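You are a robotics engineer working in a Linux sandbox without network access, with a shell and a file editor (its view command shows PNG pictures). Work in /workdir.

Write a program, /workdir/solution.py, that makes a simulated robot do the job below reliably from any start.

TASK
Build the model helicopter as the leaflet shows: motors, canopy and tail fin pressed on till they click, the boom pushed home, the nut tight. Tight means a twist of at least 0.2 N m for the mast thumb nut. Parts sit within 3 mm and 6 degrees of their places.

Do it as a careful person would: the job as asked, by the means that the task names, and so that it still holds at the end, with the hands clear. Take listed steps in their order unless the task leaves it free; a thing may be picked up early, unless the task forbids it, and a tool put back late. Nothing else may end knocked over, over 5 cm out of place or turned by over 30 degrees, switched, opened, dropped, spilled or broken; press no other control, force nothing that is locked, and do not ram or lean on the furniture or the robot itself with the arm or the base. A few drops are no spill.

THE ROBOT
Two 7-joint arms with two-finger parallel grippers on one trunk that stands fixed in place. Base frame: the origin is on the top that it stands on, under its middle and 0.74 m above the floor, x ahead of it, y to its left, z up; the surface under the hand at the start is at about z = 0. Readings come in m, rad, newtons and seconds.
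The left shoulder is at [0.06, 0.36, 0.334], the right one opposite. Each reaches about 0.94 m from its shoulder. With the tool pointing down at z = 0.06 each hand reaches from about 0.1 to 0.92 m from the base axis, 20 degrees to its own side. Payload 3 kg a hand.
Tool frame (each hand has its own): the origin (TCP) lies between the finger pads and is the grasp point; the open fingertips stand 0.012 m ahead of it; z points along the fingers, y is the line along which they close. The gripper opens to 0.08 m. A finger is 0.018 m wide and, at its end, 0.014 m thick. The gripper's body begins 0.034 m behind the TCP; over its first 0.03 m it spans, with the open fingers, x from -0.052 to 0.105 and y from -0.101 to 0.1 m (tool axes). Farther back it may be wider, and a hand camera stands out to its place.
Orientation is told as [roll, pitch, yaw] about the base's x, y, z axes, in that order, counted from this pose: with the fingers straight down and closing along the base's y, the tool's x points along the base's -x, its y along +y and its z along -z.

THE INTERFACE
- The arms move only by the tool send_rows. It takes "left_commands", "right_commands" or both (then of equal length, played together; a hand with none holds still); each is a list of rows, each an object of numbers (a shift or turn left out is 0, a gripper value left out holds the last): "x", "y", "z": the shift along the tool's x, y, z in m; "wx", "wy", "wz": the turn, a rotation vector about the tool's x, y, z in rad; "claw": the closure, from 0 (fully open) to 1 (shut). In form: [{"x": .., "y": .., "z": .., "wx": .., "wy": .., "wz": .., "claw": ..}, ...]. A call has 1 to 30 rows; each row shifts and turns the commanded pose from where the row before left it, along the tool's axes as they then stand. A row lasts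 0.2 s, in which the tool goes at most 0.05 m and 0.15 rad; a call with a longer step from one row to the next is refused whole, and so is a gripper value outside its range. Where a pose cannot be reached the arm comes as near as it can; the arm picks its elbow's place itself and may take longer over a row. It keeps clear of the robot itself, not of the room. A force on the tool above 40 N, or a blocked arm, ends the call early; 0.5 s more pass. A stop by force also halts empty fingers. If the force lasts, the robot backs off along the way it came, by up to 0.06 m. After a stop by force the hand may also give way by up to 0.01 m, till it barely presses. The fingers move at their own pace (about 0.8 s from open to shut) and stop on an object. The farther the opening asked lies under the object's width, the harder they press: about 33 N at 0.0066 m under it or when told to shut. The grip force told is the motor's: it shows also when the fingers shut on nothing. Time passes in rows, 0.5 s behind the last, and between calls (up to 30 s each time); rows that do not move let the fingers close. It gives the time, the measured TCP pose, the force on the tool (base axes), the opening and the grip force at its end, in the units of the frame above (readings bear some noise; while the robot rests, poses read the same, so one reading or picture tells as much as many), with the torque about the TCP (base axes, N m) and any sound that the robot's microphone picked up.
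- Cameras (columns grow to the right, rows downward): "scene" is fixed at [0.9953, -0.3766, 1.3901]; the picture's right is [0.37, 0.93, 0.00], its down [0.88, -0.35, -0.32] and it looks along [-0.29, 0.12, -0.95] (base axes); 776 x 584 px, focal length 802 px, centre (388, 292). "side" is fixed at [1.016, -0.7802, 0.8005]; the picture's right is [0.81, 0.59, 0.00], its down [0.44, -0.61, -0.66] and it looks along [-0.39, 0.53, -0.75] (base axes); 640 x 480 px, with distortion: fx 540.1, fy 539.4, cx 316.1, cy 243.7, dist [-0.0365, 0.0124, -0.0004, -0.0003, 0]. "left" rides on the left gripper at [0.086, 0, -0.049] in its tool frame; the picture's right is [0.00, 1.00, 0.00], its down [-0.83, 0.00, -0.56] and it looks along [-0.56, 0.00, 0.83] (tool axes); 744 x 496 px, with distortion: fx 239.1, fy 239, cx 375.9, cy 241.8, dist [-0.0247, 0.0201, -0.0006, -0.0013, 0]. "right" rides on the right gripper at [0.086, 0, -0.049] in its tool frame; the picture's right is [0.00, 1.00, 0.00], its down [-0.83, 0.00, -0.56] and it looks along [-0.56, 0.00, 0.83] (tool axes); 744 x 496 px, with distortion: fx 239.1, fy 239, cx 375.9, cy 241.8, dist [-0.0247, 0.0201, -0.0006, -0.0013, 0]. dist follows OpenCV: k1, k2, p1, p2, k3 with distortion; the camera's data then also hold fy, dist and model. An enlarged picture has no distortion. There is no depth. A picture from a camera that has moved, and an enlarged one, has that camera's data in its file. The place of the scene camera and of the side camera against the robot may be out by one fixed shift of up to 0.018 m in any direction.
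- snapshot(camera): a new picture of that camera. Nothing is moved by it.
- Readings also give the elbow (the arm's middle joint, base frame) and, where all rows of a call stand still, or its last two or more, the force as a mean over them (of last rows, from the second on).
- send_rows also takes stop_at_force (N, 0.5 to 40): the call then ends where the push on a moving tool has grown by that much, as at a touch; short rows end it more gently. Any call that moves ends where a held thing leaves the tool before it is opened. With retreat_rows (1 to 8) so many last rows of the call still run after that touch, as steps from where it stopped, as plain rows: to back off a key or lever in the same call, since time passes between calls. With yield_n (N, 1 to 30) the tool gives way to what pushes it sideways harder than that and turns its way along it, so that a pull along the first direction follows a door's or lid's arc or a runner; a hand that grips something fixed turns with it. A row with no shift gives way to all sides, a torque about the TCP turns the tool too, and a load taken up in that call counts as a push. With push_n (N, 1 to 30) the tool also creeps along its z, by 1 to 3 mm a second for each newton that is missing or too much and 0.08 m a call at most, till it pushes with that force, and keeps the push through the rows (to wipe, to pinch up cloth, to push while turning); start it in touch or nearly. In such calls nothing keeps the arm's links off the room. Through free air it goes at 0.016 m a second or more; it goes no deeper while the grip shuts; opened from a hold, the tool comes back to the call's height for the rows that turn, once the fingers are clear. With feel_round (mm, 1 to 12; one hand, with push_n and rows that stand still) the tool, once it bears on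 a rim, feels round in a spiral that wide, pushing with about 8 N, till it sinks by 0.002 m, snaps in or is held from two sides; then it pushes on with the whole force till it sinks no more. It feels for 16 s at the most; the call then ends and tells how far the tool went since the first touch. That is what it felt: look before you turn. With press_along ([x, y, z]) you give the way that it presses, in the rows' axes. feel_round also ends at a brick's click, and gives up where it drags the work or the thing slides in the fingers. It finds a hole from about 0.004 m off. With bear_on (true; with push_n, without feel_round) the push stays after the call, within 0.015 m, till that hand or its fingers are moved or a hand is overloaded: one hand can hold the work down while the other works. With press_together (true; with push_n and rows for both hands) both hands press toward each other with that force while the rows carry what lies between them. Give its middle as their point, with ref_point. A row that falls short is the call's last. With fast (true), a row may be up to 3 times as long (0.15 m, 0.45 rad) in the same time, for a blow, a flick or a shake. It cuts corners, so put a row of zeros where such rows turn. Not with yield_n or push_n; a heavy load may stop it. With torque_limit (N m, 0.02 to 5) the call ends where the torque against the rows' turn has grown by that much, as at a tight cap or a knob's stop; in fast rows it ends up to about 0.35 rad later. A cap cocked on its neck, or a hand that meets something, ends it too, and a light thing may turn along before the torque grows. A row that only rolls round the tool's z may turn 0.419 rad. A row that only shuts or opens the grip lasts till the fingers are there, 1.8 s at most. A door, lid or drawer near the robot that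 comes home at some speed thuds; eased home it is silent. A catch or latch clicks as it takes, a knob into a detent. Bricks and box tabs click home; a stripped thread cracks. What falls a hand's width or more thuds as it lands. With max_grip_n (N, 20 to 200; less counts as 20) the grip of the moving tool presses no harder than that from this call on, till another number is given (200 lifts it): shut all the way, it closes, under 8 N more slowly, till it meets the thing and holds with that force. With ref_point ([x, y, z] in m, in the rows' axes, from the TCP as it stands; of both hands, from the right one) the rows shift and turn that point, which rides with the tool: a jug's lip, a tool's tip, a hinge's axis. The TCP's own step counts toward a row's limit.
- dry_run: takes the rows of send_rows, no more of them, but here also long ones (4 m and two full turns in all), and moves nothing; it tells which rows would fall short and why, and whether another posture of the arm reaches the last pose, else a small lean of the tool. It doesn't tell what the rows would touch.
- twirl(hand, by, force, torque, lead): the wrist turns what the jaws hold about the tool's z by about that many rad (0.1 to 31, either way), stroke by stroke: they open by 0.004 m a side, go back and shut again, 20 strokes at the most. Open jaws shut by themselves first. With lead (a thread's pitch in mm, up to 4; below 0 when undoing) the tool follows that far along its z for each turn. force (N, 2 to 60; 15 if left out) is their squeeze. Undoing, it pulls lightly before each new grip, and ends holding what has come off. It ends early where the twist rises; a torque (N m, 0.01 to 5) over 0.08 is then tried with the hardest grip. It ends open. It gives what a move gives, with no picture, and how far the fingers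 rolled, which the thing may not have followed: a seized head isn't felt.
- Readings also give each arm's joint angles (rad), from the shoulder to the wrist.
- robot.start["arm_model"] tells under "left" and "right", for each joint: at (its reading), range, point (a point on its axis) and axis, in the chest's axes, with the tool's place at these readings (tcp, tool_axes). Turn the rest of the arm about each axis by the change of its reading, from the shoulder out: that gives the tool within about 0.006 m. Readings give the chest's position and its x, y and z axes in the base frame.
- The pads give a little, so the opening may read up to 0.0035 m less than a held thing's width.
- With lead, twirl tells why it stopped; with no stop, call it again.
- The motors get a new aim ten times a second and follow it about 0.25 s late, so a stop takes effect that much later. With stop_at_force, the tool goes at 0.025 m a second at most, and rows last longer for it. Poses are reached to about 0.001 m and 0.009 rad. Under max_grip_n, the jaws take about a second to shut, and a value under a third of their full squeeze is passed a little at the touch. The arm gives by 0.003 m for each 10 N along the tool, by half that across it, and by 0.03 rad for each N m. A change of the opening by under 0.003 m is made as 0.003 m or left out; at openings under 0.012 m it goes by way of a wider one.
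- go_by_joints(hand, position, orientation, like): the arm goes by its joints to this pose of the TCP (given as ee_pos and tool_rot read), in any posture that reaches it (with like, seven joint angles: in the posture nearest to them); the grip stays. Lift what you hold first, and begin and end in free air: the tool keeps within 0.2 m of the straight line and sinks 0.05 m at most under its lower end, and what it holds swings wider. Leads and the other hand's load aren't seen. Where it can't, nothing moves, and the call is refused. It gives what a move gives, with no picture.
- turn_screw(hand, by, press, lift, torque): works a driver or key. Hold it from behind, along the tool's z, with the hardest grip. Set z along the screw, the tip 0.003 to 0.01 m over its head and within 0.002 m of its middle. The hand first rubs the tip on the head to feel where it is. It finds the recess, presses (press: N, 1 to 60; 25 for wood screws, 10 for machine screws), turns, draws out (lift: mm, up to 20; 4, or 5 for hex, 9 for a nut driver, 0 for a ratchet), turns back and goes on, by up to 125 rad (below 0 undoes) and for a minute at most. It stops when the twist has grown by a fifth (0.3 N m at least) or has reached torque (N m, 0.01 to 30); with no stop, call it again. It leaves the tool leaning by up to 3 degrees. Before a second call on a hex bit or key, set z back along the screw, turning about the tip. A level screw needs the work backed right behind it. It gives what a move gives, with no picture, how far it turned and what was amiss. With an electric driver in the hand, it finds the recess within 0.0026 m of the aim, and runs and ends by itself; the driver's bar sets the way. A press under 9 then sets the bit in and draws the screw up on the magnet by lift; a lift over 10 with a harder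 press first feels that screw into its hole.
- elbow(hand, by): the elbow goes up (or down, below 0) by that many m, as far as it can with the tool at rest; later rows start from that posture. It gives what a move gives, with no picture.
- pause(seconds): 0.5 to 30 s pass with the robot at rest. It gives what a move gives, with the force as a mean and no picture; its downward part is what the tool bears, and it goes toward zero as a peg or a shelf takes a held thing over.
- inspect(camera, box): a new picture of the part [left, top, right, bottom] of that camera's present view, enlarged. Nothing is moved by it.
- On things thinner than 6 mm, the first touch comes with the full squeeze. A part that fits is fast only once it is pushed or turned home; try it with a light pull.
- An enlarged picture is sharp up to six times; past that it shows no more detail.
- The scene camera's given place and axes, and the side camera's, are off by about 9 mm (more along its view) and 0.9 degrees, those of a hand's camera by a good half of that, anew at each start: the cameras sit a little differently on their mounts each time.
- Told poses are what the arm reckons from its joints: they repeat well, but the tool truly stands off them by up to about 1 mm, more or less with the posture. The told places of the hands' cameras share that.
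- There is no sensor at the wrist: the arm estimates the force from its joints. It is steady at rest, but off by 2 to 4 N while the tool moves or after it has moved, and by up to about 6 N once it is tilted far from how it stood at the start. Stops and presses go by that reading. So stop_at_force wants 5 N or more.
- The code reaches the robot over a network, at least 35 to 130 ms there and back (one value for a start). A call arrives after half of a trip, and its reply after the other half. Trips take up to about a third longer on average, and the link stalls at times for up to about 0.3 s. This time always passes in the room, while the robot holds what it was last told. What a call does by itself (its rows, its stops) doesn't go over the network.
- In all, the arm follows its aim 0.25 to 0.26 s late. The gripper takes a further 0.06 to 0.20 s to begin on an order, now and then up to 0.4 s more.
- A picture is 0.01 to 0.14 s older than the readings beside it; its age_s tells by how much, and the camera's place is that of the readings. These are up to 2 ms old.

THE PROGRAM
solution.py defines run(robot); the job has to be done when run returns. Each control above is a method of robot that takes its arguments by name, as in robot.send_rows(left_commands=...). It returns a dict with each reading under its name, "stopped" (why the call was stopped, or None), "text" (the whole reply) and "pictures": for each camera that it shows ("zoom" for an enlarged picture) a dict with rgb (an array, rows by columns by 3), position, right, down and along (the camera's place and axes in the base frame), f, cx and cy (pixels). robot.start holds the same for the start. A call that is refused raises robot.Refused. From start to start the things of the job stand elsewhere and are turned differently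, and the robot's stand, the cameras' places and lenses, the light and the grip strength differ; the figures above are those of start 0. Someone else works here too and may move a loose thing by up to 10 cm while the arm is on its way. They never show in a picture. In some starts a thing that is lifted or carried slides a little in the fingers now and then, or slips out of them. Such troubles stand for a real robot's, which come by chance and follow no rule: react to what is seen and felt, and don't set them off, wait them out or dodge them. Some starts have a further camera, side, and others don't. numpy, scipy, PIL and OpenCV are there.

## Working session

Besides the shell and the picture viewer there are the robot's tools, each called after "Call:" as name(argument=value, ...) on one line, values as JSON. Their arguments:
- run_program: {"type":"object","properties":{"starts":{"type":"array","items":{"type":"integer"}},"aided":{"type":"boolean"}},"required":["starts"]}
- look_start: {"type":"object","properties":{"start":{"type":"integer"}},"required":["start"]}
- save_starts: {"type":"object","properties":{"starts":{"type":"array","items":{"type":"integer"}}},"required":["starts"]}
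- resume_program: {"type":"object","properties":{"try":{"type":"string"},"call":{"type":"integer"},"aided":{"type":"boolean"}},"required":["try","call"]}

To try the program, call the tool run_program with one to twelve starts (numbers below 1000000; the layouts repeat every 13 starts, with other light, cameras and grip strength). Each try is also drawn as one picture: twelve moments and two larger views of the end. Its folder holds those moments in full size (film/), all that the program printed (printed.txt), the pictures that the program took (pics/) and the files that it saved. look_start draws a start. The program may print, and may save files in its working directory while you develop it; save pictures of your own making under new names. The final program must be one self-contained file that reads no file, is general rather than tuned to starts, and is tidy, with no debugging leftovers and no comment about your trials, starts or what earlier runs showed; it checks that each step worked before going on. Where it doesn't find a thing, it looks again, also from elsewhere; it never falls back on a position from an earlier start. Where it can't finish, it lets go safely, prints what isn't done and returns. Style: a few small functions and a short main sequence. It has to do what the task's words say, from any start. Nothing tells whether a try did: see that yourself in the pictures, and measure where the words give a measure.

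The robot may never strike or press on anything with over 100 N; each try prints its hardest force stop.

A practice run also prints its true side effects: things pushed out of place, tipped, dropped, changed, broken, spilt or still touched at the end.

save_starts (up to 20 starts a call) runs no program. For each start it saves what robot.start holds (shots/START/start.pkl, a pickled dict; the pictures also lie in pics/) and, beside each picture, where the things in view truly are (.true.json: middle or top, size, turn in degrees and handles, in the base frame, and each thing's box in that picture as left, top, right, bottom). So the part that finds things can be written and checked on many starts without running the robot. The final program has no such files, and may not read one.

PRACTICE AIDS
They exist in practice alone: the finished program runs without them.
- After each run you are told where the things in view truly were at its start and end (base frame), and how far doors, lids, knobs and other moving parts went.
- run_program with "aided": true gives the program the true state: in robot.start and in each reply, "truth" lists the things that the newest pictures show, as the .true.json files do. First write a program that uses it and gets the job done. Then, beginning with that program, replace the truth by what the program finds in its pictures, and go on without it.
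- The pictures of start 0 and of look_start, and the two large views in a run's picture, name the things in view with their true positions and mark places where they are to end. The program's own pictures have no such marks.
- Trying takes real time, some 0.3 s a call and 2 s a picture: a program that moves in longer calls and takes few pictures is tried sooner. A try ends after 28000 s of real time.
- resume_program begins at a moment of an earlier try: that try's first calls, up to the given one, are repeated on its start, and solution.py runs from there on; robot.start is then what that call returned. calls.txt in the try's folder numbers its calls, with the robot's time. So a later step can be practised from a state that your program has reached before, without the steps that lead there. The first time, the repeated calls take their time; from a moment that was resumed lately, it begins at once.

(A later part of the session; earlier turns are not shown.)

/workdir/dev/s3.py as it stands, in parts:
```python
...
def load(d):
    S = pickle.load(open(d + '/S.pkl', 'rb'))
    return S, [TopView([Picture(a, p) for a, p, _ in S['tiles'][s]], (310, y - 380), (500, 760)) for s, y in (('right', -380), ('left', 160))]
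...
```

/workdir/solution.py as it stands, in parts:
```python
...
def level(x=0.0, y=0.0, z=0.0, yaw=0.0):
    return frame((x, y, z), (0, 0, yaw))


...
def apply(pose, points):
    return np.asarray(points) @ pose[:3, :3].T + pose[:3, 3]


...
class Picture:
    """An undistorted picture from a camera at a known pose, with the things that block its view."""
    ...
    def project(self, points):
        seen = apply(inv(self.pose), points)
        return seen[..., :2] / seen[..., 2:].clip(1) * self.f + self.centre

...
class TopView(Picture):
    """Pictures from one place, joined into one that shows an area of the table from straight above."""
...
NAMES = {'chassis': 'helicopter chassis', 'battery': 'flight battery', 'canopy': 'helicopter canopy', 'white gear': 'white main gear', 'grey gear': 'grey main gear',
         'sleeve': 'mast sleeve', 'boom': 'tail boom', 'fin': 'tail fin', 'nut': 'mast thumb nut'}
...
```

```bash
cd /workdir; cat src/c_see.py src/d_arm.py
```

```text
# ---------------------------------------------------------------- pictures

class Picture:
    """An undistorted picture from a camera at a known pose, with the things that block its view."""

    def __init__(self, data, pose, blockers=()):
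        self.rgb, self.f, self.centre = data['rgb'], data['f'], np.array([data['cx'], data['cy']])
        self.pose, self.blockers = pose, list(blockers)
        self.size = np.array(self.rgb.shape[1::-1])
        self.smooth = cv2.GaussianBlur(np.sqrt(self.rgb.astype(np.float32) + 10), (0, 0), 0.8)

    def project(self, points):
        seen = apply(inv(self.pose), points)
        return seen[..., :2] / seen[..., 2:].clip(1) * self.f + self.centre

    def sample(self, image, pixels):
        return cv2.remap(image, (pixels - 0.5).astype(np.float32), None, cv2.INTER_CUBIC,
                         borderMode=cv2.BORDER_REPLICATE)

    def edges(self, shape, pose):
        """The shape's edge points in view, their pixels and the edges' normals in the picture."""
        points, tangents = shape.outline(pose, self.pose[:3, 3], self.blockers)
        pixels = self.project(points)
        normals = unit(self.project(points + 0.1 * tangents) - pixels)[:, ::-1] * (-1, 1)
        inside = ((pixels > 4) & (pixels < self.size - 4)).all(1)
        return points[inside], pixels[inside], normals[inside]

    def misses(self, pixels, normals, reach):
        """How far along each normal the likeliest edge lies, in pixels; NaN where there is none."""
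        steps = np.arange(-reach - 2, reach + 2.1, 0.5)
        line = pixels[:, None] + steps[:, None] * normals[:, None]
        profile = sum(self.sample(self.smooth, line + k * normals[:, None, ::-1] * (-1, 1)) for k in (-1.5, 0, 1.5))
        slope, steps = norm(profile[:, 4:] - profile[:, :-4], axis=2) / 3, steps[3:-3]
        before, here, after = slope[:, :-2], slope[:, 1:-1], slope[:, 2:]
        merit = (here >= before) * (here > after) * (here > 0.35) * np.sqrt(here) * np.exp(-(steps / reach) ** 2)
        found = steps + 0.25 * (before - after) / np.minimum(before - 2 * here + after, -1e-6)
        return np.where(merit.max(1) > 0, found[np.arange(len(found)), merit.argmax(1)], np.nan)

    def agreement(self, shape, pose, shifts, slack):
        """For each shift of the pose, the share of the shape's edges that the picture shows within the slack."""
        points, _, normals = self.edges(shape, pose)
        if not len(points):
            return np.zeros(len(shifts))
        some = slice(None, None, len(points) // 200 + 1)
        pixels = self.project(points[some] + shifts[:, None])
        sector = np.round(np.arctan2(normals[some, 1], normals[some, 0]) / np.pi * 8).astype(int) % 8
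        column, row = np.moveaxis(pixels.clip(0, self.size - 1).astype(int), -1, 0)
        radius = slack * self.f / apply(inv(self.pose), points)[:, 2].mean()
        return self.edge_maps(max(1, round(radius)))[sector, row, column].mean(1)

    def edge_maps(self, radius):
        """Nearness to an edge, for each of eight directions."""
        maps = self.__dict__.setdefault('maps', {})
        if radius not in maps:
            dx, dy = (cv2.Sobel(self.smooth, cv2.CV_32F, *order, scale=0.25) for order in ((1, 0), (0, 1)))
            xx, xy, yy = (dx * dx).sum(2), (dx * dy).sum(2), (dy * dy).sum(2)
            strength, angle = np.sqrt(xx + yy), np.arctan2(2 * xy, xx - yy)
            edge = (strength > 0.5) & (strength > 1.2 * cv2.blur(strength, (5, 5)))
            away = [cv2.distanceTransform((~edge | (np.cos(angle - k * np.pi / 4) < 0.75)).astype(np.uint8),
                                          cv2.DIST_L2, 3) for k in range(8)]
            maps[radius] = np.exp(-0.5 * (np.minimum(away, 5 * radius) / radius) ** 2)
        return maps[radius]


def search(views, pose, spans, step):
    """The pose nearby whose edges the (picture, shape) views show best, and how well, from 0 to 1.

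    The six spans are shifts along the pose's axes and turns about them, told as ways of the shape's rim.
    """
    shifts = grid(spans[:3], step) @ pose[:3, :3].T
    poses = [pose @ frame(turn=np.degrees(way / views[0][1].radius)) for way in grid(spans[3:], step)]
    scores = np.array([np.mean([picture.agreement(shape, turned, shifts, 0.7 * step) for picture, shape in views], 0)
                       for turned in poses])
    turn, shift = np.unravel_index(scores.argmax(), scores.shape)
    return frame(shifts[shift]) @ poses[turn], scores.max()


def refine(views, pose, expected, doubt):
    """Fits a pose to the edges in the views; doubt is how far each of its six values may stray from the expected.

    Returns the pose and the share of the edges that were found.
    """
    outlines = [(picture, *picture.edges(shape, pose)[::2]) for picture, shape in views]
    outlines = [(picture, apply(inv(pose), points), normals) for picture, points, normals in outlines if len(points)]
    if not outlines:
        return pose, 0.0
    for reach in (8, 6, 4, 3, 2, 2):
        slopes, misses = [], []
        for picture, points, normals in outlines:
            pixels, seen = picture.project(apply(pose, points)), inv(picture.pose) @ pose
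            across = np.c_[normals * picture.f, -(normals * (pixels - picture.centre)).sum(1)]
            pull = across / apply(seen, points)[:, 2:] @ seen[:3, :3]
            slopes.append(np.c_[pull, np.radians(np.cross(points, pull))])
            misses.append(picture.misses(pixels, normals, reach))
        misses = np.concatenate(misses)
        slope, miss = np.concatenate(slopes)[np.isfinite(misses)], misses[np.isfinite(misses)]
        back, trust, step = inv(pose) @ expected, 1 / np.square(doubt), np.zeros(6)
        for _ in range(8):
            weighted = slope.T * 0.2 / (1 + ((miss - slope @ step) / (0.25 * reach)) ** 2)
            step = np.linalg.solve(weighted @ slope + np.diag(trust),
                                   weighted @ miss + trust * np.r_[back[:3, 3], turn_of(back)])
        pose = pose @ frame(step[:3], step[3:])
    return pose, np.sum(np.abs(miss) < 1.2) / len(misses)


def match(views, expected, spans, doubt, step=2.0):
    """Searches coarsely, then finely, and fits."""
    pose, _ = search(views, expected, spans, step)
    pose, _ = search(views, pose, np.minimum(spans, step), step / 3)
    return refine(views, pose, expected, doubt)


class TopView(Picture):
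    """Pictures from one place, joined into one that shows an area of the table from straight above."""

    def __init__(self, tiles, corner, size, scale=0.55):
        eye = tiles[0].pose[:3, 3]
        x, y = np.mgrid[scale / 2:size[0]:scale, scale / 2:size[1]:scale]
        ground = np.dstack([corner[0] + x, corner[1] + y, np.full_like(x, MAT)])
        rgb = np.zeros(ground.shape)
        for tile in tiles:
            pixels = tile.project(ground)
            colours, inside = tile.sample(tile.rgb, pixels) + 0.5, ((pixels > 1) & (pixels < tile.size - 1)).all(2)
            both = inside & rgb.any(2)
            rgb[inside] = colours[inside] * (np.median(rgb[both] / colours[both], axis=0) if both.any() else 1)
        cy, cx = (eye[:2] - corner) / scale
        super().__init__(dict(rgb=rgb, f=(eye[2] - MAT) / scale, cx=cx, cy=cy), level(*eye, 90) @ frame(turn=(180, 0, 0)))

    def at(self, image, points):
        column, row = np.moveaxis(self.project(points).clip(0, self.size - 1).astype(int), -1, 0)
        return image[row, column]

    def balance(self, mat):
        """Tells each pixel's colour against that at the given points of the mat."""
        logs = np.log(cv2.GaussianBlur(self.rgb, (0, 0), 1) + 8)
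        pixels = self.project(mat)
        logs -= np.median(self.at(logs, mat[((pixels > 0) & (pixels < self.size)).all(1)]), axis=0)
        self.tones = np.dstack([logs.mean(2), logs[..., 0] - logs[..., 1], logs[..., 2] - logs[..., 1]])
        self.unclaimed = np.pad(np.ones(self.size[::-1] - 2), 1)

    def claim(self, shape, pose):
        """Takes a thing that has been found out of the further search."""
        for body in shape.bodies:
            outline = cv2.convexHull(self.project(apply(pose, body.reshape(-1, 3))).astype(np.int32))
            cv2.fillConvexPoly(self.unclaimed, outline, 0)

    def candidates(self, part, rest, places):
        """The few poses at which the part's colour best fills its outline, each with that merit."""
        spread = 0.04 + 0.3 * norm(part.colour[1:])
        like = np.exp(-0.5 * np.square((self.tones - part.colour) / (0.33, spread, spread)).sum(2)) * self.unclaimed
        paint = Shape([apply(rest, body) for body in part.painted])
        some = np.random.default_rng(0).choice(len(paint.points), 60)
        points, outward = paint.points[some], unit(paint.faces[some].sum(1) * (1, 1, 0))
        places = places[self.at(cv2.dilate(like, np.ones((41, 41))), places + points.mean(0) * (0, 0, 1)) > 0.5]
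        yaws = np.linspace(0, part.period, int(np.radians(part.period) * part.radius / 6) + 1, endpoint=False)
        merits = np.zeros((len(yaws), len(places)))
        for merit, yaw in zip(merits, yaws):
            for offset, weight in ((-2, 1), (5, -0.5)):
                samples = apply(level(yaw=yaw), points - points.mean(0) + offset * outward) + points.mean(0) * (0, 0, 1)
                merit += weight * self.at(like, places[:, None] + samples).mean(1)
        for _ in range(6 if len(places) else 0):
            turn, place = np.unravel_index(merits.argmax(), merits.shape)
            yield level(*places[place], yaws[turn]) @ frame(points.mean(0) * (-1, -1, 0)) @ rest, merits.max()
            merits[np.ix_(np.cos(np.radians(yaws - yaws[turn])) > 0.7, norm(places - places[place], axis=1) < 12)] = -1


def find(views, part, places):
    """The likeliest pose of a part that stands at one of the places, and its merit from 0 to 1."""
    found = [(None, 0)]
    for view, height in itertools.product(views, part.stands):
        for pose, filled in view.candidates(part, level(z=height), places):
            if filled > 0.15:
                pose, agreed = search([(view, part)], pose, (6, 6, 0, 0, 0, 4.5 * bool(part.period)), 1.5)
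                pose, agreed = search([(view, part)], pose, (1, 1, 0, 0, 0, 1 * bool(part.period)), 1.0)
                found.append((pose, agreed * filled ** 0.5))
    return max(found, key=lambda option: option[1])


# ---------------------------------------------------------------- the arms

PALM, BODY = Shape(HAND[:1], 20), Shape(HAND, 20)


@functools.cache
def jaws(opening):
    return Shape(fingers(opening), 20)


def grip_pose(place, heading, lean):
    """Tool pose with the camera's side toward the heading and the fingers leaning that way."""
    return level(*place, heading) @ frame(turn=(180, 0, 0)) @ frame(turn=(0, lean, 0))


def heading_of(tool):
    return np.degrees(np.arctan2(tool[0, 1], -tool[1, 1]))


def camera_pose(data):
    pose = frame(1000 * np.array(data['position']))
    pose[:3, :3] = Rotation.from_matrix(np.c_[data['right'], data['down'], data['along']]).as_matrix()
    return pose


def rows_along(poses):
    steps = (inv(a) @ b for a, b in zip(poses, poses[1:]))
    return [dict(zip(('x', 'y', 'z', 'wx', 'wy', 'wz'), np.r_[s[:3, 3] / 1000, np.radians(turn_of(s))].tolist()))
            for s in steps]


class Arm:
    """One arm with its gripper and hand camera."""

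    def __init__(self, robot, side):
        self.robot, self.side, self.reply = robot, side, robot.start
        self.lens = robot.start['pictures'][side]
        self.least_heading = -75 if side == 'left' else 25
        self.mount, self.correction = inv(self.pose) @ camera_pose(self.lens), np.eye(4)
        self.shoulder = 1000 * np.add(robot.start['arm_model'][side]['point'][0], robot.start['chest position'])
        self.parking = grip_pose((430, self.shoulder[1] * 1.35 - 110, 340), 180, 0)
        self.aim, self.clicked = self.pose, False
        self.part = self.held = None        # the name of what it carries, and that thing's pose against the tool
        self.steadies = None                # the step whose part it holds still

    @property
    def pose(self):
        pose = frame(1000 * np.array(self.reply[self.side + '_ee_pos']))
        pose[:3, :3] = Rotation.from_euler('xyz', self.reply[self.side + '_tool_rot']).as_matrix() * (-1, 1, -1)
        return pose

    @property
    def opening(self):
        return 1000 * self.reply[self.side + '_opening']

    def shapes(self):
        """The hand and its load, each with its pose against the tool."""
        load = [(PARTS[self.part], self.held)] if self.part else []
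        return [(jaws(round(self.opening)), np.eye(4)), *load]

    def heading(self, pose):
        """The pose's heading, counted within the range through which this wrist can roll."""
        return (heading_of(pose) - self.least_heading) % 360 + self.least_heading

    def path(self, goals, step=45, swing_step=7.5):
        """Poses at most a row apart that lead from the present aim through the goals."""
        poses = [self.aim]
        for goal in goals:
            here = poses[-1]
            shift, swing = goal[:3, 3] - here[:3, 3], self.heading(goal) - self.heading(here)
            tilt = turn_of(inv(level(yaw=swing) @ here) @ goal)
            count = int(max(norm(shift) / step, np.hypot(swing, norm(tilt)) / swing_step)) + 1
            for share in np.arange(1, count + 1) / count:
                poses.append(level(*(here[:3, 3] + share * shift), share * swing) @ frame(-here[:3, 3]) @ here
                             @ frame(turn=share * tilt))
        return poses

    def reaches(self, *goals):
        reply = self.robot.dry_run(**{self.side + '_commands': rows_along(self.path(goals, 1000, 80))})
        return 'every row is in reach' in reply['text']

    def send(self, rows, **options):
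        """Plays rows and tells why they were stopped, if they were."""
        for first in range(0, len(rows), 30):
            self.reply = self.robot.send_rows(**{self.side + '_commands': rows[first:first + 30]}, **options)
            self.clicked |= bool(re.search('heard.*(snap|click)', self.reply['text']))
            if self.reply['stopped']:
                self.aim = self.pose
                return self.reply['stopped']

    def follow(self, *goals, step=45, **options):
        rows, self.aim = rows_along(self.path(goals, step)), goals[-1]
        return self.send(rows, **options)

    def catch_up(self):
        """Draws the aim toward the measured pose, and tells how far the two were apart."""
        miss = inv(self.aim) @ self.pose
        apart = max(norm(miss[:3, 3]), 2 * norm(turn_of(miss)))
        gain = 1 if apart > 2.5 else 0.6
        self.aim = self.aim @ frame(gain * miss[:3, 3], gain * turn_of(miss))
        return apart

    def move(self, *goals, **options):
        """Moves through free air and makes sure of the arrival."""
        for _ in range(3):
            stopped = self.follow(*goals, **options)
            apart, goals = self.catch_up(), goals[-1:]
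            if not stopped and apart < 2.5:
                return
            if stopped or apart > 25:
                break
        raise Trouble(f'the {self.side} arm did not get where it should ({stopped or "out of reach"})')

    def settle(self, goal, tip=(0, 0, 0)):
        """Moves to a pose and corrects till a point that rides with the tool stands close to its place."""
        for _ in range(5):
            self.move(goal, step=15)
            if norm(apply(goal, tip) - apply(self.pose, tip)) < 0.5:
                break

    def rise(self, height):
        self.move(level(z=max(0, height - self.aim[2, 3])) @ self.aim)

    def park(self):
        if norm(self.aim[:3, 3] - self.parking[:3, 3]) > 10:
            self.rise(300)
            self.move(self.parking)

    def open_to(self, width, **options):
        self.send([{'claw': float(np.clip(1 - width / 80, 0, 1))}], **options)

    def slanted(self, way):
        """A way to push, slanted toward the shoulder so that the arm's give adds no force to the side."""
        return unit(way + 0.18 * way[2] * unit((self.aim[:3, 3] - self.shoulder) * (1, 1, 0)))

    def bear(self, way, force, **options):
        """Creeps along the way till the tool pushes with that force."""
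        self.send([{}] * 10, push_n=force, press_along=(self.aim[:3, :3].T @ way).tolist(), **options)
        self.aim = self.pose

    def twist(self):
        """The torque about the upright, as a mean of several readings."""
        return np.mean([self.robot.pause(seconds=0.5)[self.side + '_ft_torque'][2] for _ in range(8)])

    def look(self, points, margin=8):
        """An enlarged picture of the points."""
        size, f = np.array(self.lens['rgb'].shape[1::-1]), self.lens['f']
        seen = apply(inv(self.pose @ self.mount @ self.correction), points)
        pixels = seen[:, :2] / seen[:, 2:].clip(20) * f + (self.lens['cx'], self.lens['cy'])
        low, high = pixels.min(0).clip(0, size), pixels.max(0).clip(0, size)
        half = size / 2 * np.clip(((high - low + 2 * margin * f / seen[:, 2].clip(20).min()) / size).max(), 1 / 6, 1)
        middle = np.clip((low + high) / 2, half, size - half)
        window = np.r_[middle - half, middle + half].round().astype(int).tolist()
        data = self.robot.inspect(camera=self.side, box=window)['pictures']['zoom']
        picture = Picture(data, camera_pose(data) @ self.correction)
        picture.tool = camera_pose(data) @ inv(self.mount)
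        picture.blockers = [(PALM, picture.tool), (jaws(round(self.opening)), picture.tool)]
        return picture

    def calibrate(self):
        """Finds how the camera sits on its mount from pictures of the fingers."""
        views = []
        for width in (12, 44, 80):
            self.open_to(width)
            shape = Shape(fingers(self.opening))
            picture = self.look(apply(self.pose, shape.points), 16)
            picture.pose, picture.blockers = CAMERA, []
            views.append((picture, shape))
        pose, share = match(views, np.eye(4), (24, 24, 24, 0, 0, 0), (9, 9, 9, 1, 1, 1))
        if share < 0.4:
            raise Trouble(f'the {self.side} camera does not show the fingers clearly')
        self.correction = inv(self.mount) @ inv(pose) @ CAMERA

    def overview(self, x, y):
        """A view from above of the table around a place."""
        self.rise(330)
        self.move(grip_pose((x, y, 330), 180, 15))
        corners = [(x + dx, y + dy) for dx in (-250, 0) for dy in (-380, 0)]
        tiles = [self.look(box(a, a + 250, b, b + 380, MAT, MAT)[0], 5) for a, b in corners]
        return TopView(tiles, corners[0], (500, 760))
```

```bash
cd /workdir; cat src/e_plan.py src/f_work.py
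```

```text
# ---------------------------------------------------------------- the bench

class Bench:
    """What is known of the board and of the things on it."""

    def __init__(self, robot):
        self.arms = [Arm(robot, side) for side in ('left', 'right')]
        self.loose = {}             # poses in the base frame, the chassis among them
        self.fitted = {}            # poses in the chassis frame
        self.home = set()           # the parts that are pressed home or tight
        self.board = self.pegs = None

    def poses(self):
        return {**self.loose, **{name: self.loose['chassis'] @ seat for name, seat in self.fitted.items()}}

    def model(self, without=None):
        """The bodies of the helicopter as far as it is built."""
        return PARTS['chassis'].bodies + [apply(seat, body) for name, seat in self.fitted.items() if name != without
                                          for body in PARTS[name].bodies]

    def survey(self, wanted, aside=0):
        """Finds the loose parts from above; aside shifts the places from which the cameras look."""
        views = [arm.overview(560, y + aside) for arm, y in zip(self.arms, (160, -380))]
        if self.board is None:
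            edges = [(view, BOARD) for view in views]
            board, share = match(edges, level(560, -110, MAT), (120, 300, 0, 0, 0, 120), (99, 99, 0.1, 0.01, 0.01, 9), 5)
            if share < 0.35:
                raise Trouble('the board is not in view')
            self.board = board
        for view in views:
            view.balance(apply(self.board, grid((150, 400, 0), 10)))
        places, self.loose = apply(self.board, grid((165, 420, 0), 3.5)), {}
        for name, part in PARTS.items():
            if name == 'chassis':
                part = Part(BLACK, 360, part.painted, self.model()[1:])
            if name not in self.fitted:
                pose, merit = find(views, part, places)
                if merit > 0.3:
                    self.loose[name] = pose
                    for view in views:
                        view.claim(part, pose)
        missing = [name for name in wanted if name not in self.loose and name not in self.fitted]
        if missing:
            raise Trouble(f'not found: {", ".join(missing)}')
        if self.pegs is None:
            self.pegs = np.concatenate([apply(self.loose[name], part.points[::20]) for name, part in PARTS.items()])

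    def obstacles(self, without=None):
        """Points on the things and under them, and on a slope behind the board that stands for the leaflet."""
        slope = [(-170 - 0.5 * (z + MAT), y, z) for y in range(-540, 541, 12) for z in range(0, 270, 12)]
        things = np.concatenate([apply(pose, PARTS[name].points[::3])
                                 for name, pose in self.poses().items() if name != without])
        return np.concatenate([apply(self.board, slope), things, *(things[::4] * (1, 1, k) for k in (0.3, 0.55, 0.8))])

    def room(self, shapes, pose, obstacles):
        """The gap that (shape, offset) pairs leave to the obstacles and the mat, up to 30."""
        gaps = [30]
        for shape, offset in shapes:
            corners = np.concatenate([body.reshape(-1, 3) for body in shape.bodies])
            near = apply(inv(pose @ offset), obstacles)
            near = near[((near > corners.min(0) - 30) & (near < corners.max(0) + 30)).all(1)]
            gaps += [shape.distance(near) if len(near) else 30, apply(pose @ offset, corners)[:, 2].min() - MAT]
        return min(gaps)

    def awkwardness(self, arm, pose, opening, obstacles):
        """Grows as the hand nears other things, the end of the arm's reach or the end of the wrist's roll."""
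        body, tips = (self.room([(shape, np.eye(4))], pose, obstacles) for shape in (BODY, jaws(round(opening))))
        if body < 1.5 or tips < 0.3:
            return np.inf
        wrist = apply(pose, (0, 0, -207)) - arm.shoulder
        roll = arm.heading(pose) - np.degrees(np.arctan2(wrist[1], wrist[0])) - 160
        return np.exp(-body / 8) * 4 + np.exp(-tips / 3) + np.exp((norm(wrist) - 700) / 40) + (roll / 140) ** 4

    def grips(self, step, pose, arms, opening=None):
        """The ways to put a hand around a part at that pose: (awkwardness, arm, pose of the tool against the part)."""
        obstacles, options = self.obstacles(step.name), []
        for arm, lean, heading in itertools.product(arms, step.leans, step.headings):
            grip = grip_pose(step.hold, heading, lean)
            grip[2, 3] = max(grip[2, 3], MAT + 13.3 - pose[2, 3])
            width = width_of(step.name, grip) + 14 if opening is None else opening
            options.append((self.awkwardness(arm, pose @ grip, width, obstacles), arm, grip))
        return [option for option in options if option[0] < np.inf]

    def best_grip(self, step, arms, opening=None):
        """The least awkward arm and grip for a part where it is."""
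        pose = self.poses()[step.name]
        for _, arm, grip in sorted(self.grips(step, pose, arms, opening), key=lambda option: option[0])[:20]:
            if arm.reaches(level(z=100) @ pose @ grip, pose @ grip):
                return arm, grip
        raise Trouble(f'no hand can get at the {step.name}')

    def plan(self, step):
        """The arm, grip and seat that take a part to its place least awkwardly, or None."""
        start, obstacles, options = self.loose[step.name], self.obstacles(step.name), []
        base = frame((0, 0, drop_of(step))) @ self.loose['chassis']
        for cost, arm, grip in self.grips(step, start, self.workers(step)):
            for turn in range(0, 360, PARTS[step.name].period or 30):
                seat = step.seat @ level(yaw=turn)
                give = base @ seat @ grip
                swing = abs(arm.heading(start @ grip) - arm.heading(give))
                options.append((cost + swing / 500 + self.awkwardness(arm, give, width_of(step.name, grip) + 9, obstacles),
                                arm, grip, seat))
        for cost, arm, grip, seat in sorted(options, key=lambda option: option[0])[:30]:
            take, give, up = start @ grip, base @ seat @ grip, level(z=120)
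            if cost < np.inf and arm.reaches(up @ take, take, up @ take, up @ give, give):
                return arm, grip, seat

    def workers(self, step):
        """The arms that may do a step: if one has to steady the model, the other."""
        if not step.steady:
            return self.arms
        leftward = (self.loose['chassis'] @ step.seat)[1, 3] > self.poses()[step.steady.name][1, 3]
        return self.arms[:1] if leftward else self.arms[1:]

    def free_spot(self, arm, step):
        """A pose on the bare mat at which the hand can leave its load and take it up again well."""
        obstacles, outline = self.obstacles(), PARTS[arm.part].points[::25]
        taken = cKDTree(np.r_[obstacles, self.pegs, apply(self.board, BOARD.points)][:, :2])
        poses = [self.board @ level(*place, yaw) for place in grid((120, 360, 0), 30) for yaw in range(0, 360, 90)]
        crowding = [np.exp(-taken.query(apply(pose, outline)[:, :2])[0].min() / 15)
                    + norm(pose[:3, 3] - arm.aim[:3, 3]) / 2000 for pose in poses]
        options = []
        for k in np.argsort(crowding)[:24]:
            again = min([option[0] for option in self.grips(step, poses[k], self.workers(step))], default=9)
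            now = self.awkwardness(arm, level(z=2) @ poses[k] @ inv(arm.held), arm.opening + 9, obstacles)
            options.append((3 * crowding[k] + now + again, k))
        return poses[min(options)[1]]

    def viewpoint(self, arm, hover, entry, way):
        """A pose near the hover from which the camera sees the entry clearly and about along the way in."""
        probes, obstacles, options = entry + grid((10, 10, 10), 5), self.obstacles(), []
        for offset in itertools.product((-75, -50, -25, 0), (-25, 0, 25), (10, 40, 70)):
            pose = frame(apply(level(yaw=heading_of(hover)), offset)) @ hover
            seen = apply(inv(pose @ CAMERA), probes)
            shown = (np.abs(seen[:, :2]) < seen[:, 2:] * (1.3, 0.85)).all(1)
            for shape, at in [(PALM, np.eye(4)), *arm.shapes()]:
                shown &= ~shape.hides(apply(inv(pose @ at), probes), (inv(at) @ CAMERA)[:3, 3])
            slant = np.arccos(unit(entry - (pose @ CAMERA)[:3, 3]) @ way)
            tight = max(0, 10 - self.room([(BODY, np.eye(4)), *arm.shapes()], pose, obstacles))
            options.append((tight - shown.mean() + 0.4 * slant + norm(offset) / 500, pose))
        return min(options, key=lambda option: option[0])[1]

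    def travel(self, arm, goal):
        """Moves up, across and down, as low as the things on the way allow, with the other arm out of the way."""
        for other in self.arms:
            if other is not arm and not (other.part or other.steadies):
                other.park()
        obstacles, shapes = self.obstacles(), [(BODY, np.eye(4)), *arm.shapes()]
        needed = min(14, self.room(shapes, goal, obstacles)) - 2
        for height in (70, 100, 140, 190, 240, 290):
            way = [level(z=max(0, height - pose[2, 3])) @ pose for pose in (arm.aim, goal)]
            poses = arm.path(way, 15)[len(arm.path(way[:1], 15)):]
            if all(self.room(shapes, pose, obstacles) > needed for pose in poses):
                break
        arm.move(*way, goal)


def drop_of(step):
    """How far above its seat a part has to be let go for the mast to stay clear of the hand."""
    return max(0, step.depth - step.hold[2] - 90)


# ---------------------------------------------------------------- looking closely

def measure(arm, what, bodies, pose, pivot, reach, spans, doubt, blockers=()):
    """Looks at the bodies within reach of a pivot and corrects their pose; spans and doubt are in the pivot's axes."""
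    shape = Shape([apply(inv(pivot) @ pose, body) for body in bodies], max(0.5, min(reach / 50, 2)), reach)
    picture = arm.look(apply(pivot, shape.points), max(spans[:3]) + 2)
    picture.blockers += blockers
    found, share = match([(picture, shape)], pivot, spans, doubt)
    if share < 0.25:
        raise Trouble(f'the {what} is not where it was')
    return found @ inv(pivot) @ pose, picture


def load_of(arm):
    return [(PARTS[arm.part], arm.pose @ arm.held)] if arm.part else []


def locate_part(bench, arm, name, point):
    """Corrects the pose of a loose part by a look around a point."""
    spans = (10, 10, 0, 0, 0, 10 * bool(PARTS[name].period))
    bench.loose[name], _ = measure(arm, name, PARTS[name].bodies, bench.loose[name], frame(point), 70, spans,
                                   (5, 5, 0.3, 0.02, 0.02, 9))


def locate_model(bench, arm, point, reach, without=None):
    """Corrects the pose of the helicopter by a look around a point: widely, or closely after that."""
    spans, doubt = ((12, 12, 0, 0, 0, 8), (5, 5, 0.5, 0.02, 0.02, 3)) if reach > 50 else (
        (2, 2, 0, 0, 0, 0), (1, 1, 0.02, 0.02, 0.02, 0.02))
    blockers = load_of(arm) + ([(PARTS[without], bench.poses()[without])] if without else [])
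    pose, _ = measure(arm, 'helicopter', bench.model(without), bench.loose['chassis'], frame(point), reach, spans, doubt,
                      blockers)
    bench.loose['chassis'] = pose


def locate_load(arm):
    """Corrects the pose of the carried part against the tool, as it may have slid between the pads."""
    part, pads = PARTS[arm.part], level(*arm.pose[:3, 3], heading_of(arm.pose))
    pose, picture = measure(arm, arm.part, part.bodies, arm.pose @ arm.held, pads, 110 if arm.part == 'boom' else 70,
                            (6, 0, 6, 0, 6, 4 * bool(part.period)), (2, 0.2, 1.5, 0.3, 2, 2))
    arm.held = inv(picture.tool) @ pose


def check(bench, step):
    """Makes sure by sight that a part sits in its place."""
    arm = min(bench.arms, key=lambda arm: norm(arm.aim[:2, 3] - bench.poses()[step.name][:2, 3]))
    part = PARTS[step.name]
    turn = yaw_of(inv(step.seat) @ bench.fitted[step.name])
    seat = bench.fitted[step.name] = step.seat @ level(yaw=round(turn / (part.period or 1)) * (part.period or 1))
    middle = apply(bench.loose['chassis'] @ seat, part.points.mean(0))
    bench.travel(arm, grip_pose((middle[0] - 35, middle[1], 250), 180, 0))
    locate_model(bench, arm, apply(bench.loose['chassis'], (0, 0, 40)), 130, step.name)
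    expected, along = bench.loose['chassis'] @ seat, np.abs(step.way)
    pose, _ = measure(arm, step.name, part.bodies, expected, expected, 200, (*(2 + 8 * along), 0, 0, 14 * bool(part.period)),
                      (*(0.4 + 3 * along), 0.5, 0.5, 5), [(Shape(bench.model(step.name), 20), bench.loose['chassis'])])
    miss = inv(expected) @ pose
    if norm(miss[:3, 3]) > 2.7 or norm(turn_of(miss)) > 5:
        raise Trouble(f'the {step.name} does not sit right')


# ---------------------------------------------------------------- handling

def approach(bench, arm, name, grip, opening):
    """Brings the hand to a pose against a part, corrected by a close look."""
    bench.travel(arm, level(z=45) @ bench.poses()[name] @ grip)
    arm.open_to(opening)
    point = (bench.poses()[name] @ grip)[:3, 3]
    if name in bench.loose:
        locate_part(bench, arm, name, point)
    else:
        locate_model(bench, arm, point, 100)
    goal = bench.poses()[name] @ grip
    arm.move(level(z=40) @ goal)
    arm.move(level(z=2) @ goal, step=5, stop_at_force=10)
    arm.settle(goal)


def grasp(bench, arm, name, grip, **options):
    width = width_of(name, grip)
    approach(bench, arm, name, grip, width + 14)
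    arm.open_to(0, **options)
    if not max(1, width - 4) < arm.opening < width + 2.5:
        raise Trouble(f'the fingers missed the {name}')


def take(bench, arm, name, grip):
    grasp(bench, arm, name, grip)
    arm.part, arm.held = name, inv(arm.pose) @ bench.loose.pop(name)
    arm.move(level(z=30) @ arm.aim, step=10)


def release(arm):
    arm.part = None
    arm.open_to(arm.opening + 9)
    arm.move(level(z=30) @ arm.aim, step=10)


def put_down(bench, arm, step):
    """Stands the carried part on a free spot of the mat."""
    spot = bench.free_spot(arm, step)
    bench.travel(arm, level(z=15) @ spot @ inv(arm.held))
    locate_load(arm)
    arm.move(level(z=8) @ spot @ inv(arm.held))
    arm.follow(spot @ inv(arm.held), step=1.5, stop_at_force=7)
    bench.loose[arm.part] = spot
    release(arm)


def steady(bench, step):
    """Has the other hand hold the helicopter still: by the fin against a twist, else down by its canopy."""
    if step.steady and not any(arm.steadies for arm in bench.arms):
        arm, grip = bench.best_grip(step.steady, [arm for arm in bench.arms if arm not in bench.workers(step)])
        grasp(bench, arm, step.steady.name, grip)
        arm.steadies = step.steady
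        if step.steady is NOSE:
            arm.bear(arm.slanted(np.array((0, 0, -1))), 26)


def let_go(bench):
    """Frees the hand that steadies the helicopter."""
    for arm in bench.arms:
        if arm.steadies:
            if arm.steadies is NOSE:
                arm.bear(arm.slanted(np.array((0, 0, -1))), 1)
            arm.steadies = None
            release(arm)
            arm.park()


def slide_on(arm, step, way, seated):
    """Slides the carried part from just before its entry toward its seat; tells how far short it has stopped."""
    def gap():
        return (seated[:3, 3] - arm.pose[:3, 3]) @ way

    for goal, pace in ((max(step.depth - 7, 0), 1.2), (drop_of(step), 4)):
        if gap() > goal + 1 and arm.follow(frame(-way * goal) @ seated, step=pace, stop_at_force=9):
            break
    if gap() > drop_of(step) + min(step.slack, 4.5) and step.seat[:2, 3].any() and arm.opening > 1:
        arm.bear(way, 24 if step.name == 'boom' else 11, feel_round=2.5)
    return gap()


def insert(bench, arm, step, seat):
    """Puts the carried part on the helicopter and lets go; where it is blocked, tries again a little aside."""
    way, width = bench.loose['chassis'][:3, :3] @ step.way, arm.opening

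    def tool_at(gap):
        return frame(-way * gap) @ bench.loose['chassis'] @ seat @ inv(arm.held)

    entry = (bench.loose['chassis'] @ seat)[:3, 3] - way * step.depth
    bench.travel(arm, bench.viewpoint(arm, tool_at(step.depth + 12), entry, way))
    steady(bench, step)
    locate_model(bench, arm, entry * (1, 1, 0) + (0, 0, 50), 130)
    locate_model(bench, arm, (bench.loose['chassis'] @ seat)[:3, 3] - way * step.depth, 30)
    bench.travel(arm, tool_at(step.depth + 12))
    for k in range(7):
        locate_load(arm)
        aside = frame(Rotation.from_rotvec(way * k * 2.4).apply(unit(np.cross(way, (1, 1, 1)))) * 1.5 * bool(k))
        arm.settle(aside @ tool_at(step.depth + 3), arm.held[:3, 3])
        gap = slide_on(arm, step, way, aside @ tool_at(0))
        if abs(arm.opening - width) > 2:
            raise Trouble(f'the {step.name} slipped out of the fingers')
        if gap < drop_of(step) + step.slack:
            bench.fitted[step.name] = frame(np.multiply(step.way, -max(0, gap - drop_of(step)))) @ seat
            return release(arm)
        arm.move(frame(-way * (step.depth + 12 - gap)) @ arm.aim, step=10)
    raise Trouble(f'the {step.name} does not go on')


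def put_on(bench, step):
    """Takes a loose part to its seat, by way of a better place if it cannot be held as needed where it lies."""
    plan = bench.plan(step)
    if not plan:
        arm, grip = bench.best_grip(step._replace(leans=(0, 20, 40), headings=(0, 90, 180, 270)), bench.arms)
        take(bench, arm, step.name, grip)
        put_down(bench, arm, step)
        plan = bench.plan(step)
    if not plan:
        raise Trouble(f'no grip gets the {step.name} to its place')
    arm, grip, seat = plan
    take(bench, arm, step.name, grip)
    arm.clicked = False
    insert(bench, arm, step, seat)
    if step.clicks and arm.clicked:
        bench.home.add(step.name)


def press(bench, step):
    """Presses a part with the fingertips, harder each time, till it clicks or is home."""
    place, opening = step.press
    steady(bench, step)
    arm, grip = bench.best_grip(step._replace(hold=place, leans=step.leans[:1] if step.steady else (20, 30)),
                                bench.workers(step), opening)
    approach(bench, arm, step.name, grip, opening)
    start, way = arm.aim, arm.slanted(bench.loose['chassis'][:3, :3] @ step.way)
    stroke, arm.clicked = 23.5 + step.slack, False
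    for force in (18, 26, 34) if step.clicks else (28,):
        stopped = arm.follow(frame(stroke * way) @ start, step=stroke / 29.5, stop_at_force=force)
        arm.move(start, step=10)
        if arm.clicked or (stopped and not step.clicks):
            bench.home.add(step.name)
            return arm.move(level(z=40) @ start)
    raise Trouble(f'the {step.name} does not go home')


def tighten(bench, step):
    """Runs the nut down, then twists it with a hard grip till the wrist feels that it is tight."""
    arm, grip = bench.best_grip(step._replace(headings=(0, 90, 180, 270)), bench.workers(step))
    steady(bench, step)
    approach(bench, arm, step.name, grip, 36)
    start, lowest = arm.aim, (bench.loose['chassis'] @ step.seat @ grip)[2, 3]
    for turns in (2, 4, 6, 8):
        arm.reply = arm.robot.twirl(hand=arm.side, by=4 * np.pi, lead=1.0, torque=0.2)
        arm.aim = arm.pose
        arm.settle(level(z=max(-turns, lowest - start[2, 3])) @ start)
        if start[2, 3] - turns < lowest - 1 or 'rose' in arm.reply['text']:
            break
    start = arm.aim
    for _ in range(16):
        slack = arm.twist()
        arm.open_to(0)
        stopped = arm.send([{'wz': 0.04}] * 30, torque_limit=0.3)
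        twist = arm.twist() - slack
        arm.aim = arm.aim if stopped else arm.aim @ level(yaw=np.degrees(1.2))
        arm.open_to(34)
        arm.move(start)
        if twist > 0.25:
            bench.home.add(step.name)
            return arm.move(level(z=30) @ start)
    raise Trouble('the nut does not get tight')


# ---------------------------------------------------------------- the job

def fit(bench, step):
    if step.name not in bench.fitted:
        put_on(bench, step)
    if step.press and step.name not in bench.home:
        press(bench, step)
    if step.name == 'nut' and step.name not in bench.home:
        tighten(bench, step)
    let_go(bench)
    check(bench, step)


def run(robot):
    bench = Bench(robot)
    for arm in bench.arms:
        arm.rise(330)
        arm.calibrate()
    bench.survey(PARTS)
    for step in STEPS:
        fit(bench, step)
    for arm in bench.arms:
        arm.park()
```

```bash
cd /workdir; cat dev/dbg.py dev/s4.py dev/s2.py
```

```text
# ======== dev only
import pickle, time, traceback
np.set_printoptions(suppress=True, precision=2, linewidth=170)
def p6(T): return np.r_[T[:3, 3], turn_of(T)]
def draw(items, out, cols=4, sc=.6):
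    ims = []
    for tag, pic, shape, pose in items:
        im = cv2.resize(pic.rgb.clip(0, 255).astype(np.uint8), None, fx=sc * 744 / pic.size[0], fy=sc * 744 / pic.size[0], interpolation=cv2.INTER_AREA)
        for u in pic.edges(shape, pose)[1] * sc * 744 / pic.size[0] - 0.5:
            cv2.circle(im, (int(u[0] * 16), int(u[1] * 16)), 9, (255, 0, 255), -1, cv2.LINE_AA, 4)
        cv2.putText(im, tag, (3, 14), 0, .5, (255, 255, 0), 1); ims.append(im)
    h = max(i.shape[0] for i in ims); w = max(i.shape[1] for i in ims)
    W = np.zeros((h * ((len(ims) + cols - 1) // cols), w * cols, 3), np.uint8)
    for k, i in enumerate(ims): W[(k // cols) * h:(k // cols) * h + i.shape[0], (k % cols) * w:(k % cols) * w + i.shape[1]] = i
    cv2.imwrite(out, W[..., ::-1])
LOG, NOW = [], dict(tag='', calls=0, step='', clock=0)
NAMES = {'chassis': 'helicopter chassis', 'battery': 'flight battery', 'canopy': 'helicopter canopy', 'white gear': 'white main gear', 'grey gear': 'grey main gear',
         'sleeve': 'mast sleeve', 'boom': 'tail boom', 'fin': 'tail fin', 'nut': 'mast thumb nut'}
def say(*a): print('%4d %4.0fs' % (NOW['calls'], NOW['clock']), *a)
class Spy:
    def __init__(s, robot): s._r = robot; s.start = robot.start; s.Refused = robot.Refused
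    def __getattr__(s, name):
        def call(**k):
            r = getattr(s._r, name)(**k); NOW['calls'] += 1; NOW['clock'] = r.get('clock', NOW['clock'])
            if 'truth' in r and r['truth']: NOW.setdefault('truth', {}).update({t['name']: t for t in r['truth']})
            side = k.get('hand') or ('left' if 'left_commands' in k else 'right')
            extra = [l[:110] for l in r['text'].split('\n') if l.startswith(('heard', 'stopped', 'fingers', 'the right', 'the left'))]
            if name == 'dry_run':
                if 'every row is in reach' not in r['text']: say('   dry', side, r['text'][:150].replace('\n', ' '))
            elif extra or 'push_n' in k or 'torque_limit' in k:
                say('   ', name, side, {a: b for a, b in k.items() if a in ('push_n', 'stop_at_force', 'feel_round', 'torque_limit')}, np.array(r.get(side + '_ee_pos', 0)) * 1000, 'F', r.get(side + '_ft_force'), 'open', r.get(side + '_opening'), extra)
            return r
        return call
def hook(owner, name, after=None, before=None):
    old = getattr(owner, name) if owner else globals()[name]
    def new(*a, **k):
        if before: before(*a, **k)
        out = old(*a, **k)
        if after: after(out, *a, **k)
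        return out
    setattr(owner, name, new) if owner else globals().__setitem__(name, new)
def _m(out, views, expected, spans, doubt, step=2.0):
    import sys
    names = [f.name for f in traceback.extract_stack()[:-2] if f.name not in ('new', 'measure')]
    tag = names[-1].replace('locate_', '') + ':' + names[-2] + ' ' + NOW['step']
    say('  fit', len(LOG), tag, 'sh %.2f' % out[1], 'd', p6(inv(expected) @ out[0]), 'at', out[0][:3, 3])
    LOG.append((f'{len(LOG)} {tag} {out[1]:.2f}', views[-1][0], views[-1][1], out[0], expected, spans, doubt))
hook(None, 'match', _m)
def _t(name):
    t = NOW.get('truth', {}).get(NAMES.get(name, name))
    return t and (t['centre'], t['yaw'], t['tilt'], t['foot_top_z'])
def _step(bench, step):
    NOW['step'] = step.name; say('=====', step.name)
    pickle.dump((NOW['calls'], state_of(bench)), open(f'state_{NOW["calls"]}.pkl', 'wb'))
def state_of(b): return dict(loose=dict(b.loose), fitted=dict(b.fitted), home=set(b.home), board=b.board, pegs=b.pegs[::3], arms=[dict(mount=a.mount, correction=a.correction, aim=a.aim, shoulder=a.shoulder, lens={k: v for k, v in a.lens.items() if k in ('f', 'cx', 'cy')}) for a in b.arms])
hook(None, 'fit', before=_step, after=lambda o, b, s: _t(s.name) and say('  TRUTH', _t(s.name), _t('chassis')))
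hook(None, 'find', lambda o, v, p, *a: say('  find', [n for n in PARTS if PARTS[n] is p], '%.2f' % o[1], o[0] is not None and np.r_[o[0][:3, 3], yaw_of(o[0]), o[0][2, 2]]))
def _g(arm, pose, grip): return f'{arm.side} head {arm.heading(pose @ grip):.0f} lean {np.degrees(np.arccos(np.clip(-(pose @ grip)[2, 2], -1, 1))):.0f}'
hook(Bench, 'plan', lambda o, b, s: say('  plan', o and (_g(o[0], b.loose[s.name], o[1]), _g(o[0], b.loose['chassis'] @ o[2], o[1]))))
hook(Bench, 'best_grip', lambda o, b, s, *a: say('  grip', s.name, _g(o[0], b.poses()[s.name], o[1])))
hook(Bench, 'viewpoint', lambda o, b, arm, hover, *a: say('  view', apply(level(yaw=-heading_of(hover)), o[:3, 3] - hover[:3, 3])))
hook(Bench, 'free_spot', lambda o, *a: say('  spot', o[:3, 3], yaw_of(o)))
hook(None, 'slide_on', lambda o, arm, s, way, seated: say('  GAP %.1f' % (o - drop_of(s)), 'lateral', (arm.pose - seated)[:3, 3], 'F', arm.reply[arm.side + '_ft_force']))
hook(None, 'grasp', lambda o, b, arm, n, g, **k: say('  held', n, '%.1f of %.1f' % (arm.opening, width_of(n, g)), arm.reply[arm.side + '_gripper_force']))
hook(Arm, 'twist', lambda o, a: say('  twist %.2f' % o, _t('nut')))
_init = Trouble.__init__
Trouble.__init__ = lambda s, *a: (say('TROUBLE', *a), _init(s, *a))[1]
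def save():
    enc = lambda p: dict(rgb=cv2.imencode('.png', p.rgb.clip(0, 255).astype(np.uint8))[1], f=p.f, cx=p.centre[0], cy=p.centre[1])
    pickle.dump([(t, enc(p), p.pose, getattr(p, 'tool', None), [(b.bodies, T) for b, T in p.blockers], s.bodies, s.radius, *rest) for t, p, s, *rest in LOG], open('log.pkl', 'wb'))
_run = run
def run(robot):
    t = time.time()
    try: _run(Spy(robot))
    except Trouble: traceback.print_exc(limit=-4)
    finally: save(); say('END real %.0f s' % (time.time() - t))
import sys, time, pickle
exec(open('solution.py').read())
class Fake:
    Refused = Exception
    def __init__(s, k): s.start = pickle.load(open(f'shots/{k}/start.pkl', 'rb'))
    def dry_run(s, **k): return dict(text='every row is in reach')
def bench_of(k):
    S = pickle.load(open(f'runs/020_start{k}/S.pkl', 'rb')); b = Bench(Fake(k))
    for arm in b.arms:
        arm.overview = lambda x, y, a=arm: TopView([Picture(d, p) for d, p, _ in S['tiles'][a.side]], (x - 250, y - 380), (500, 760))
    b.survey(PARTS); return b
if __name__ == '__main__':
  for k in sys.argv[1:]:
    t = time.time(); b = bench_of(k); print('survey %.0fs' % (time.time() - t))
    for st in STEPS:
        t = time.time(); print(st.name); pl = b.plan(st)
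        if not pl:
            arm, grip = b.best_grip(st._replace(leans=(0, 20, 40), headings=(0, 90, 180, 270)), b.arms)
            arm.aim = b.loose.pop(st.name) @ grip; arm.part, arm.held = st.name, inv(grip); arm.reply = dict(arm.reply, **{arm.side + '_opening': .044})
            b.loose[st.name] = b.free_spot(arm, st); arm.part = None; pl = b.plan(st)
        arm, grip, seat = pl; del b.loose[st.name]; arm.part, arm.held = st.name, inv(grip); arm.reply = dict(arm.reply, **{arm.side + '_opening': width_of(st.name, grip) / 1000})
        way = b.loose['chassis'][:3, :3] @ st.way; T = b.loose['chassis'] @ seat
        b.viewpoint(arm, frame(-way * (st.depth + 12)) @ T @ grip, T[:3, 3] - way * st.depth, way); arm.part = None
        if st.steady: b.best_grip(st.steady, [a for a in b.arms if a not in b.workers(st)])
        b.fitted[st.name] = seat
        if st.press: b.best_grip(st._replace(hold=st.press[0], leans=st.leans[:1] if st.steady else (20, 30)), b.workers(st), st.press[1])
        print('        width %.1f  %.1fs' % (width_of(st.name, grip), time.time() - t))
from s1 import *
NAMES = {'chassis': 'helicopter chassis', 'battery': 'flight battery', 'canopy': 'helicopter canopy', 'white gear': 'white main gear', 'grey gear': 'grey main gear',
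         'sleeve': 'mast sleeve', 'boom': 'tail boom', 'fin': 'tail fin', 'nut': 'mast thumb nut', 'board': 'helicopter project board'}
OFF = {'chassis': 11, 'canopy': 42, 'boom': -95, 'fin': -6}
def true_pose(tr, name):
    t = [t for t in tr if t['name'] == NAMES.get(name, name)]
    if not t: return None
    t = t[0]
    return level(1000 * t['centre'][0], 1000 * t['centre'][1], 1000 * t['foot_top_z'][0], t['yaw'] + (90 if name == 'balance bar' else 0)) @ level(OFF.get(name, 0))
PAINT = {'chassis': [0], 'red motor': [1], 'blue motor': [1], 'battery': [0], 'canopy': [0], 'white gear': [2], 'grey gear': [2], 'swash plate': [2], 'sleeve': [0], 'black rotor': [4, 5], 'yellow rotor': [4, 5], 'balance bar': [3, 4], 'boom': [0], 'fin': [0, 1], 'nut': [0, 1]}
if __name__ == '__main__':
    ims = []; st = {}
    for k in range(12):
        S, pics = load(f'runs/020_start{k}')
        ims.append(np.hstack([cv2.resize(p.rgb, None, fx=.27, fy=.27, interpolation=cv2.INTER_AREA) for p in pics]))
        tr = S['truth2'] + S['truth']
        B = true_pose(tr, 'chassis') @ level(30, -30)
        for p in pics:
            px = p.project(apply(B, grid((390, 140, 0), 10))); px = px[((px > 0) & (px < p.size - 1)).all(1)].astype(int)
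            mat = np.median(p.rgb[px[:, 1], px[:, 0]], axis=0); st.setdefault('mat', []).append(mat)
            for n, idx in PAINT.items():
                T = true_pose(tr, n)
                pts = np.concatenate([(b := BODIES[n][i].reshape(-1, 3)).mean(0) * .3 + .7 * b for i in idx])
                if n == 'sleeve': pts = disc(5, 26).reshape(-1, 3)
                px = p.project(apply(T, pts))
                if not ((px > 0) & (px < p.size - 1)).all(): continue
                px = px.astype(int); c = np.log((p.rgb[px[:, 1], px[:, 0]] + 8.) / (mat + 8))
                st.setdefault(n, []).append(np.c_[c.mean(1), c[:, 0] - c[:, 1], c[:, 2] - c[:, 1]])
    print('mat', np.array(st.pop('mat')).astype(int).tolist())
    for n, v in st.items():
        m = np.array([np.median(a, axis=0) for a in v]); a = np.concatenate(v)
        print(n.ljust(14), 'med', np.median(m, 0), 'min', m.min(0), 'max', m.max(0), 'p15', np.percentile(a, 15, axis=0), 'p85', np.percentile(a, 85, axis=0))
    cv2.imwrite('m.png', np.vstack([np.hstack(ims[i:i + 2]) for i in range(0, 12, 2)])[..., ::-1])
```

```bash
cd /workdir; cat > dev/s5.py <<'EOF'
import sys, time, pickle
exec(open('solution.py').read())
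OFF = {'chassis': 11, 'canopy': 42, 'boom': -95, 'fin': -6}
def true_pose(tr, name):
    t = [t for t in tr if t['name'] == NAMES.get(name, name)]
    if not t: return None
    t = t[0]
    return level(1000 * t['centre'][0], 1000 * t['centre'][1], 1000 * t['foot_top_z'][0], t['yaw'] + (90 if name == 'balance bar' else 0)) @ level(OFF.get(name, 0))
def views_of(k):
    S = pickle.load(open(f'runs/020_start{k}/S.pkl', 'rb'))
    return S, [TopView([Picture(d, p) for d, p, _ in S['tiles'][s]], (310, y - 380), (500, 760)) for s, y in (('left', 160), ('right', -380))]
if __name__ == '__main__':
    ims = []
    for k in (0, 3, 5, 8):
        S, V = views_of(k); tr = S['truth2'] + S['truth']
        row = []
        for v in V:
            T = true_pose(tr, 'canopy'); c = v.project(apply(T, (-42, 0, 20))).astype(int)
            im = np.pad(v.rgb, ((200, 200), (200, 200), (0, 0)))[c[1] + 200 - 130:c[1] + 200 + 130, c[0] + 200 - 130:c[0] + 200 + 130].astype(np.uint8)
            row.append(im)
        ims.append(np.vstack(row))
    cv2.imwrite('m.png', np.hstack(ims)[..., ::-1])
    S, V = views_of(0)
    cv2.imwrite('m0.png', cv2.resize(np.vstack([v.rgb for v in V]).astype(np.uint8), None, fx=.7, fy=.7, interpolation=cv2.INTER_AREA)[..., ::-1])
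EOF
python3 dev/s5.py
```

```text
Traceback (most recent call last):
  File "/workdir/dev/s5.py", line 21, in <module>
    ims.append(np.vstack(row))
               ~~~~~~~~~^^^^^
ValueError: all the input array dimensions except for the concatenation axis must match exactly, but along dimension 1, the array at index 0 has size 0 and the array at index 1 has size 260
```

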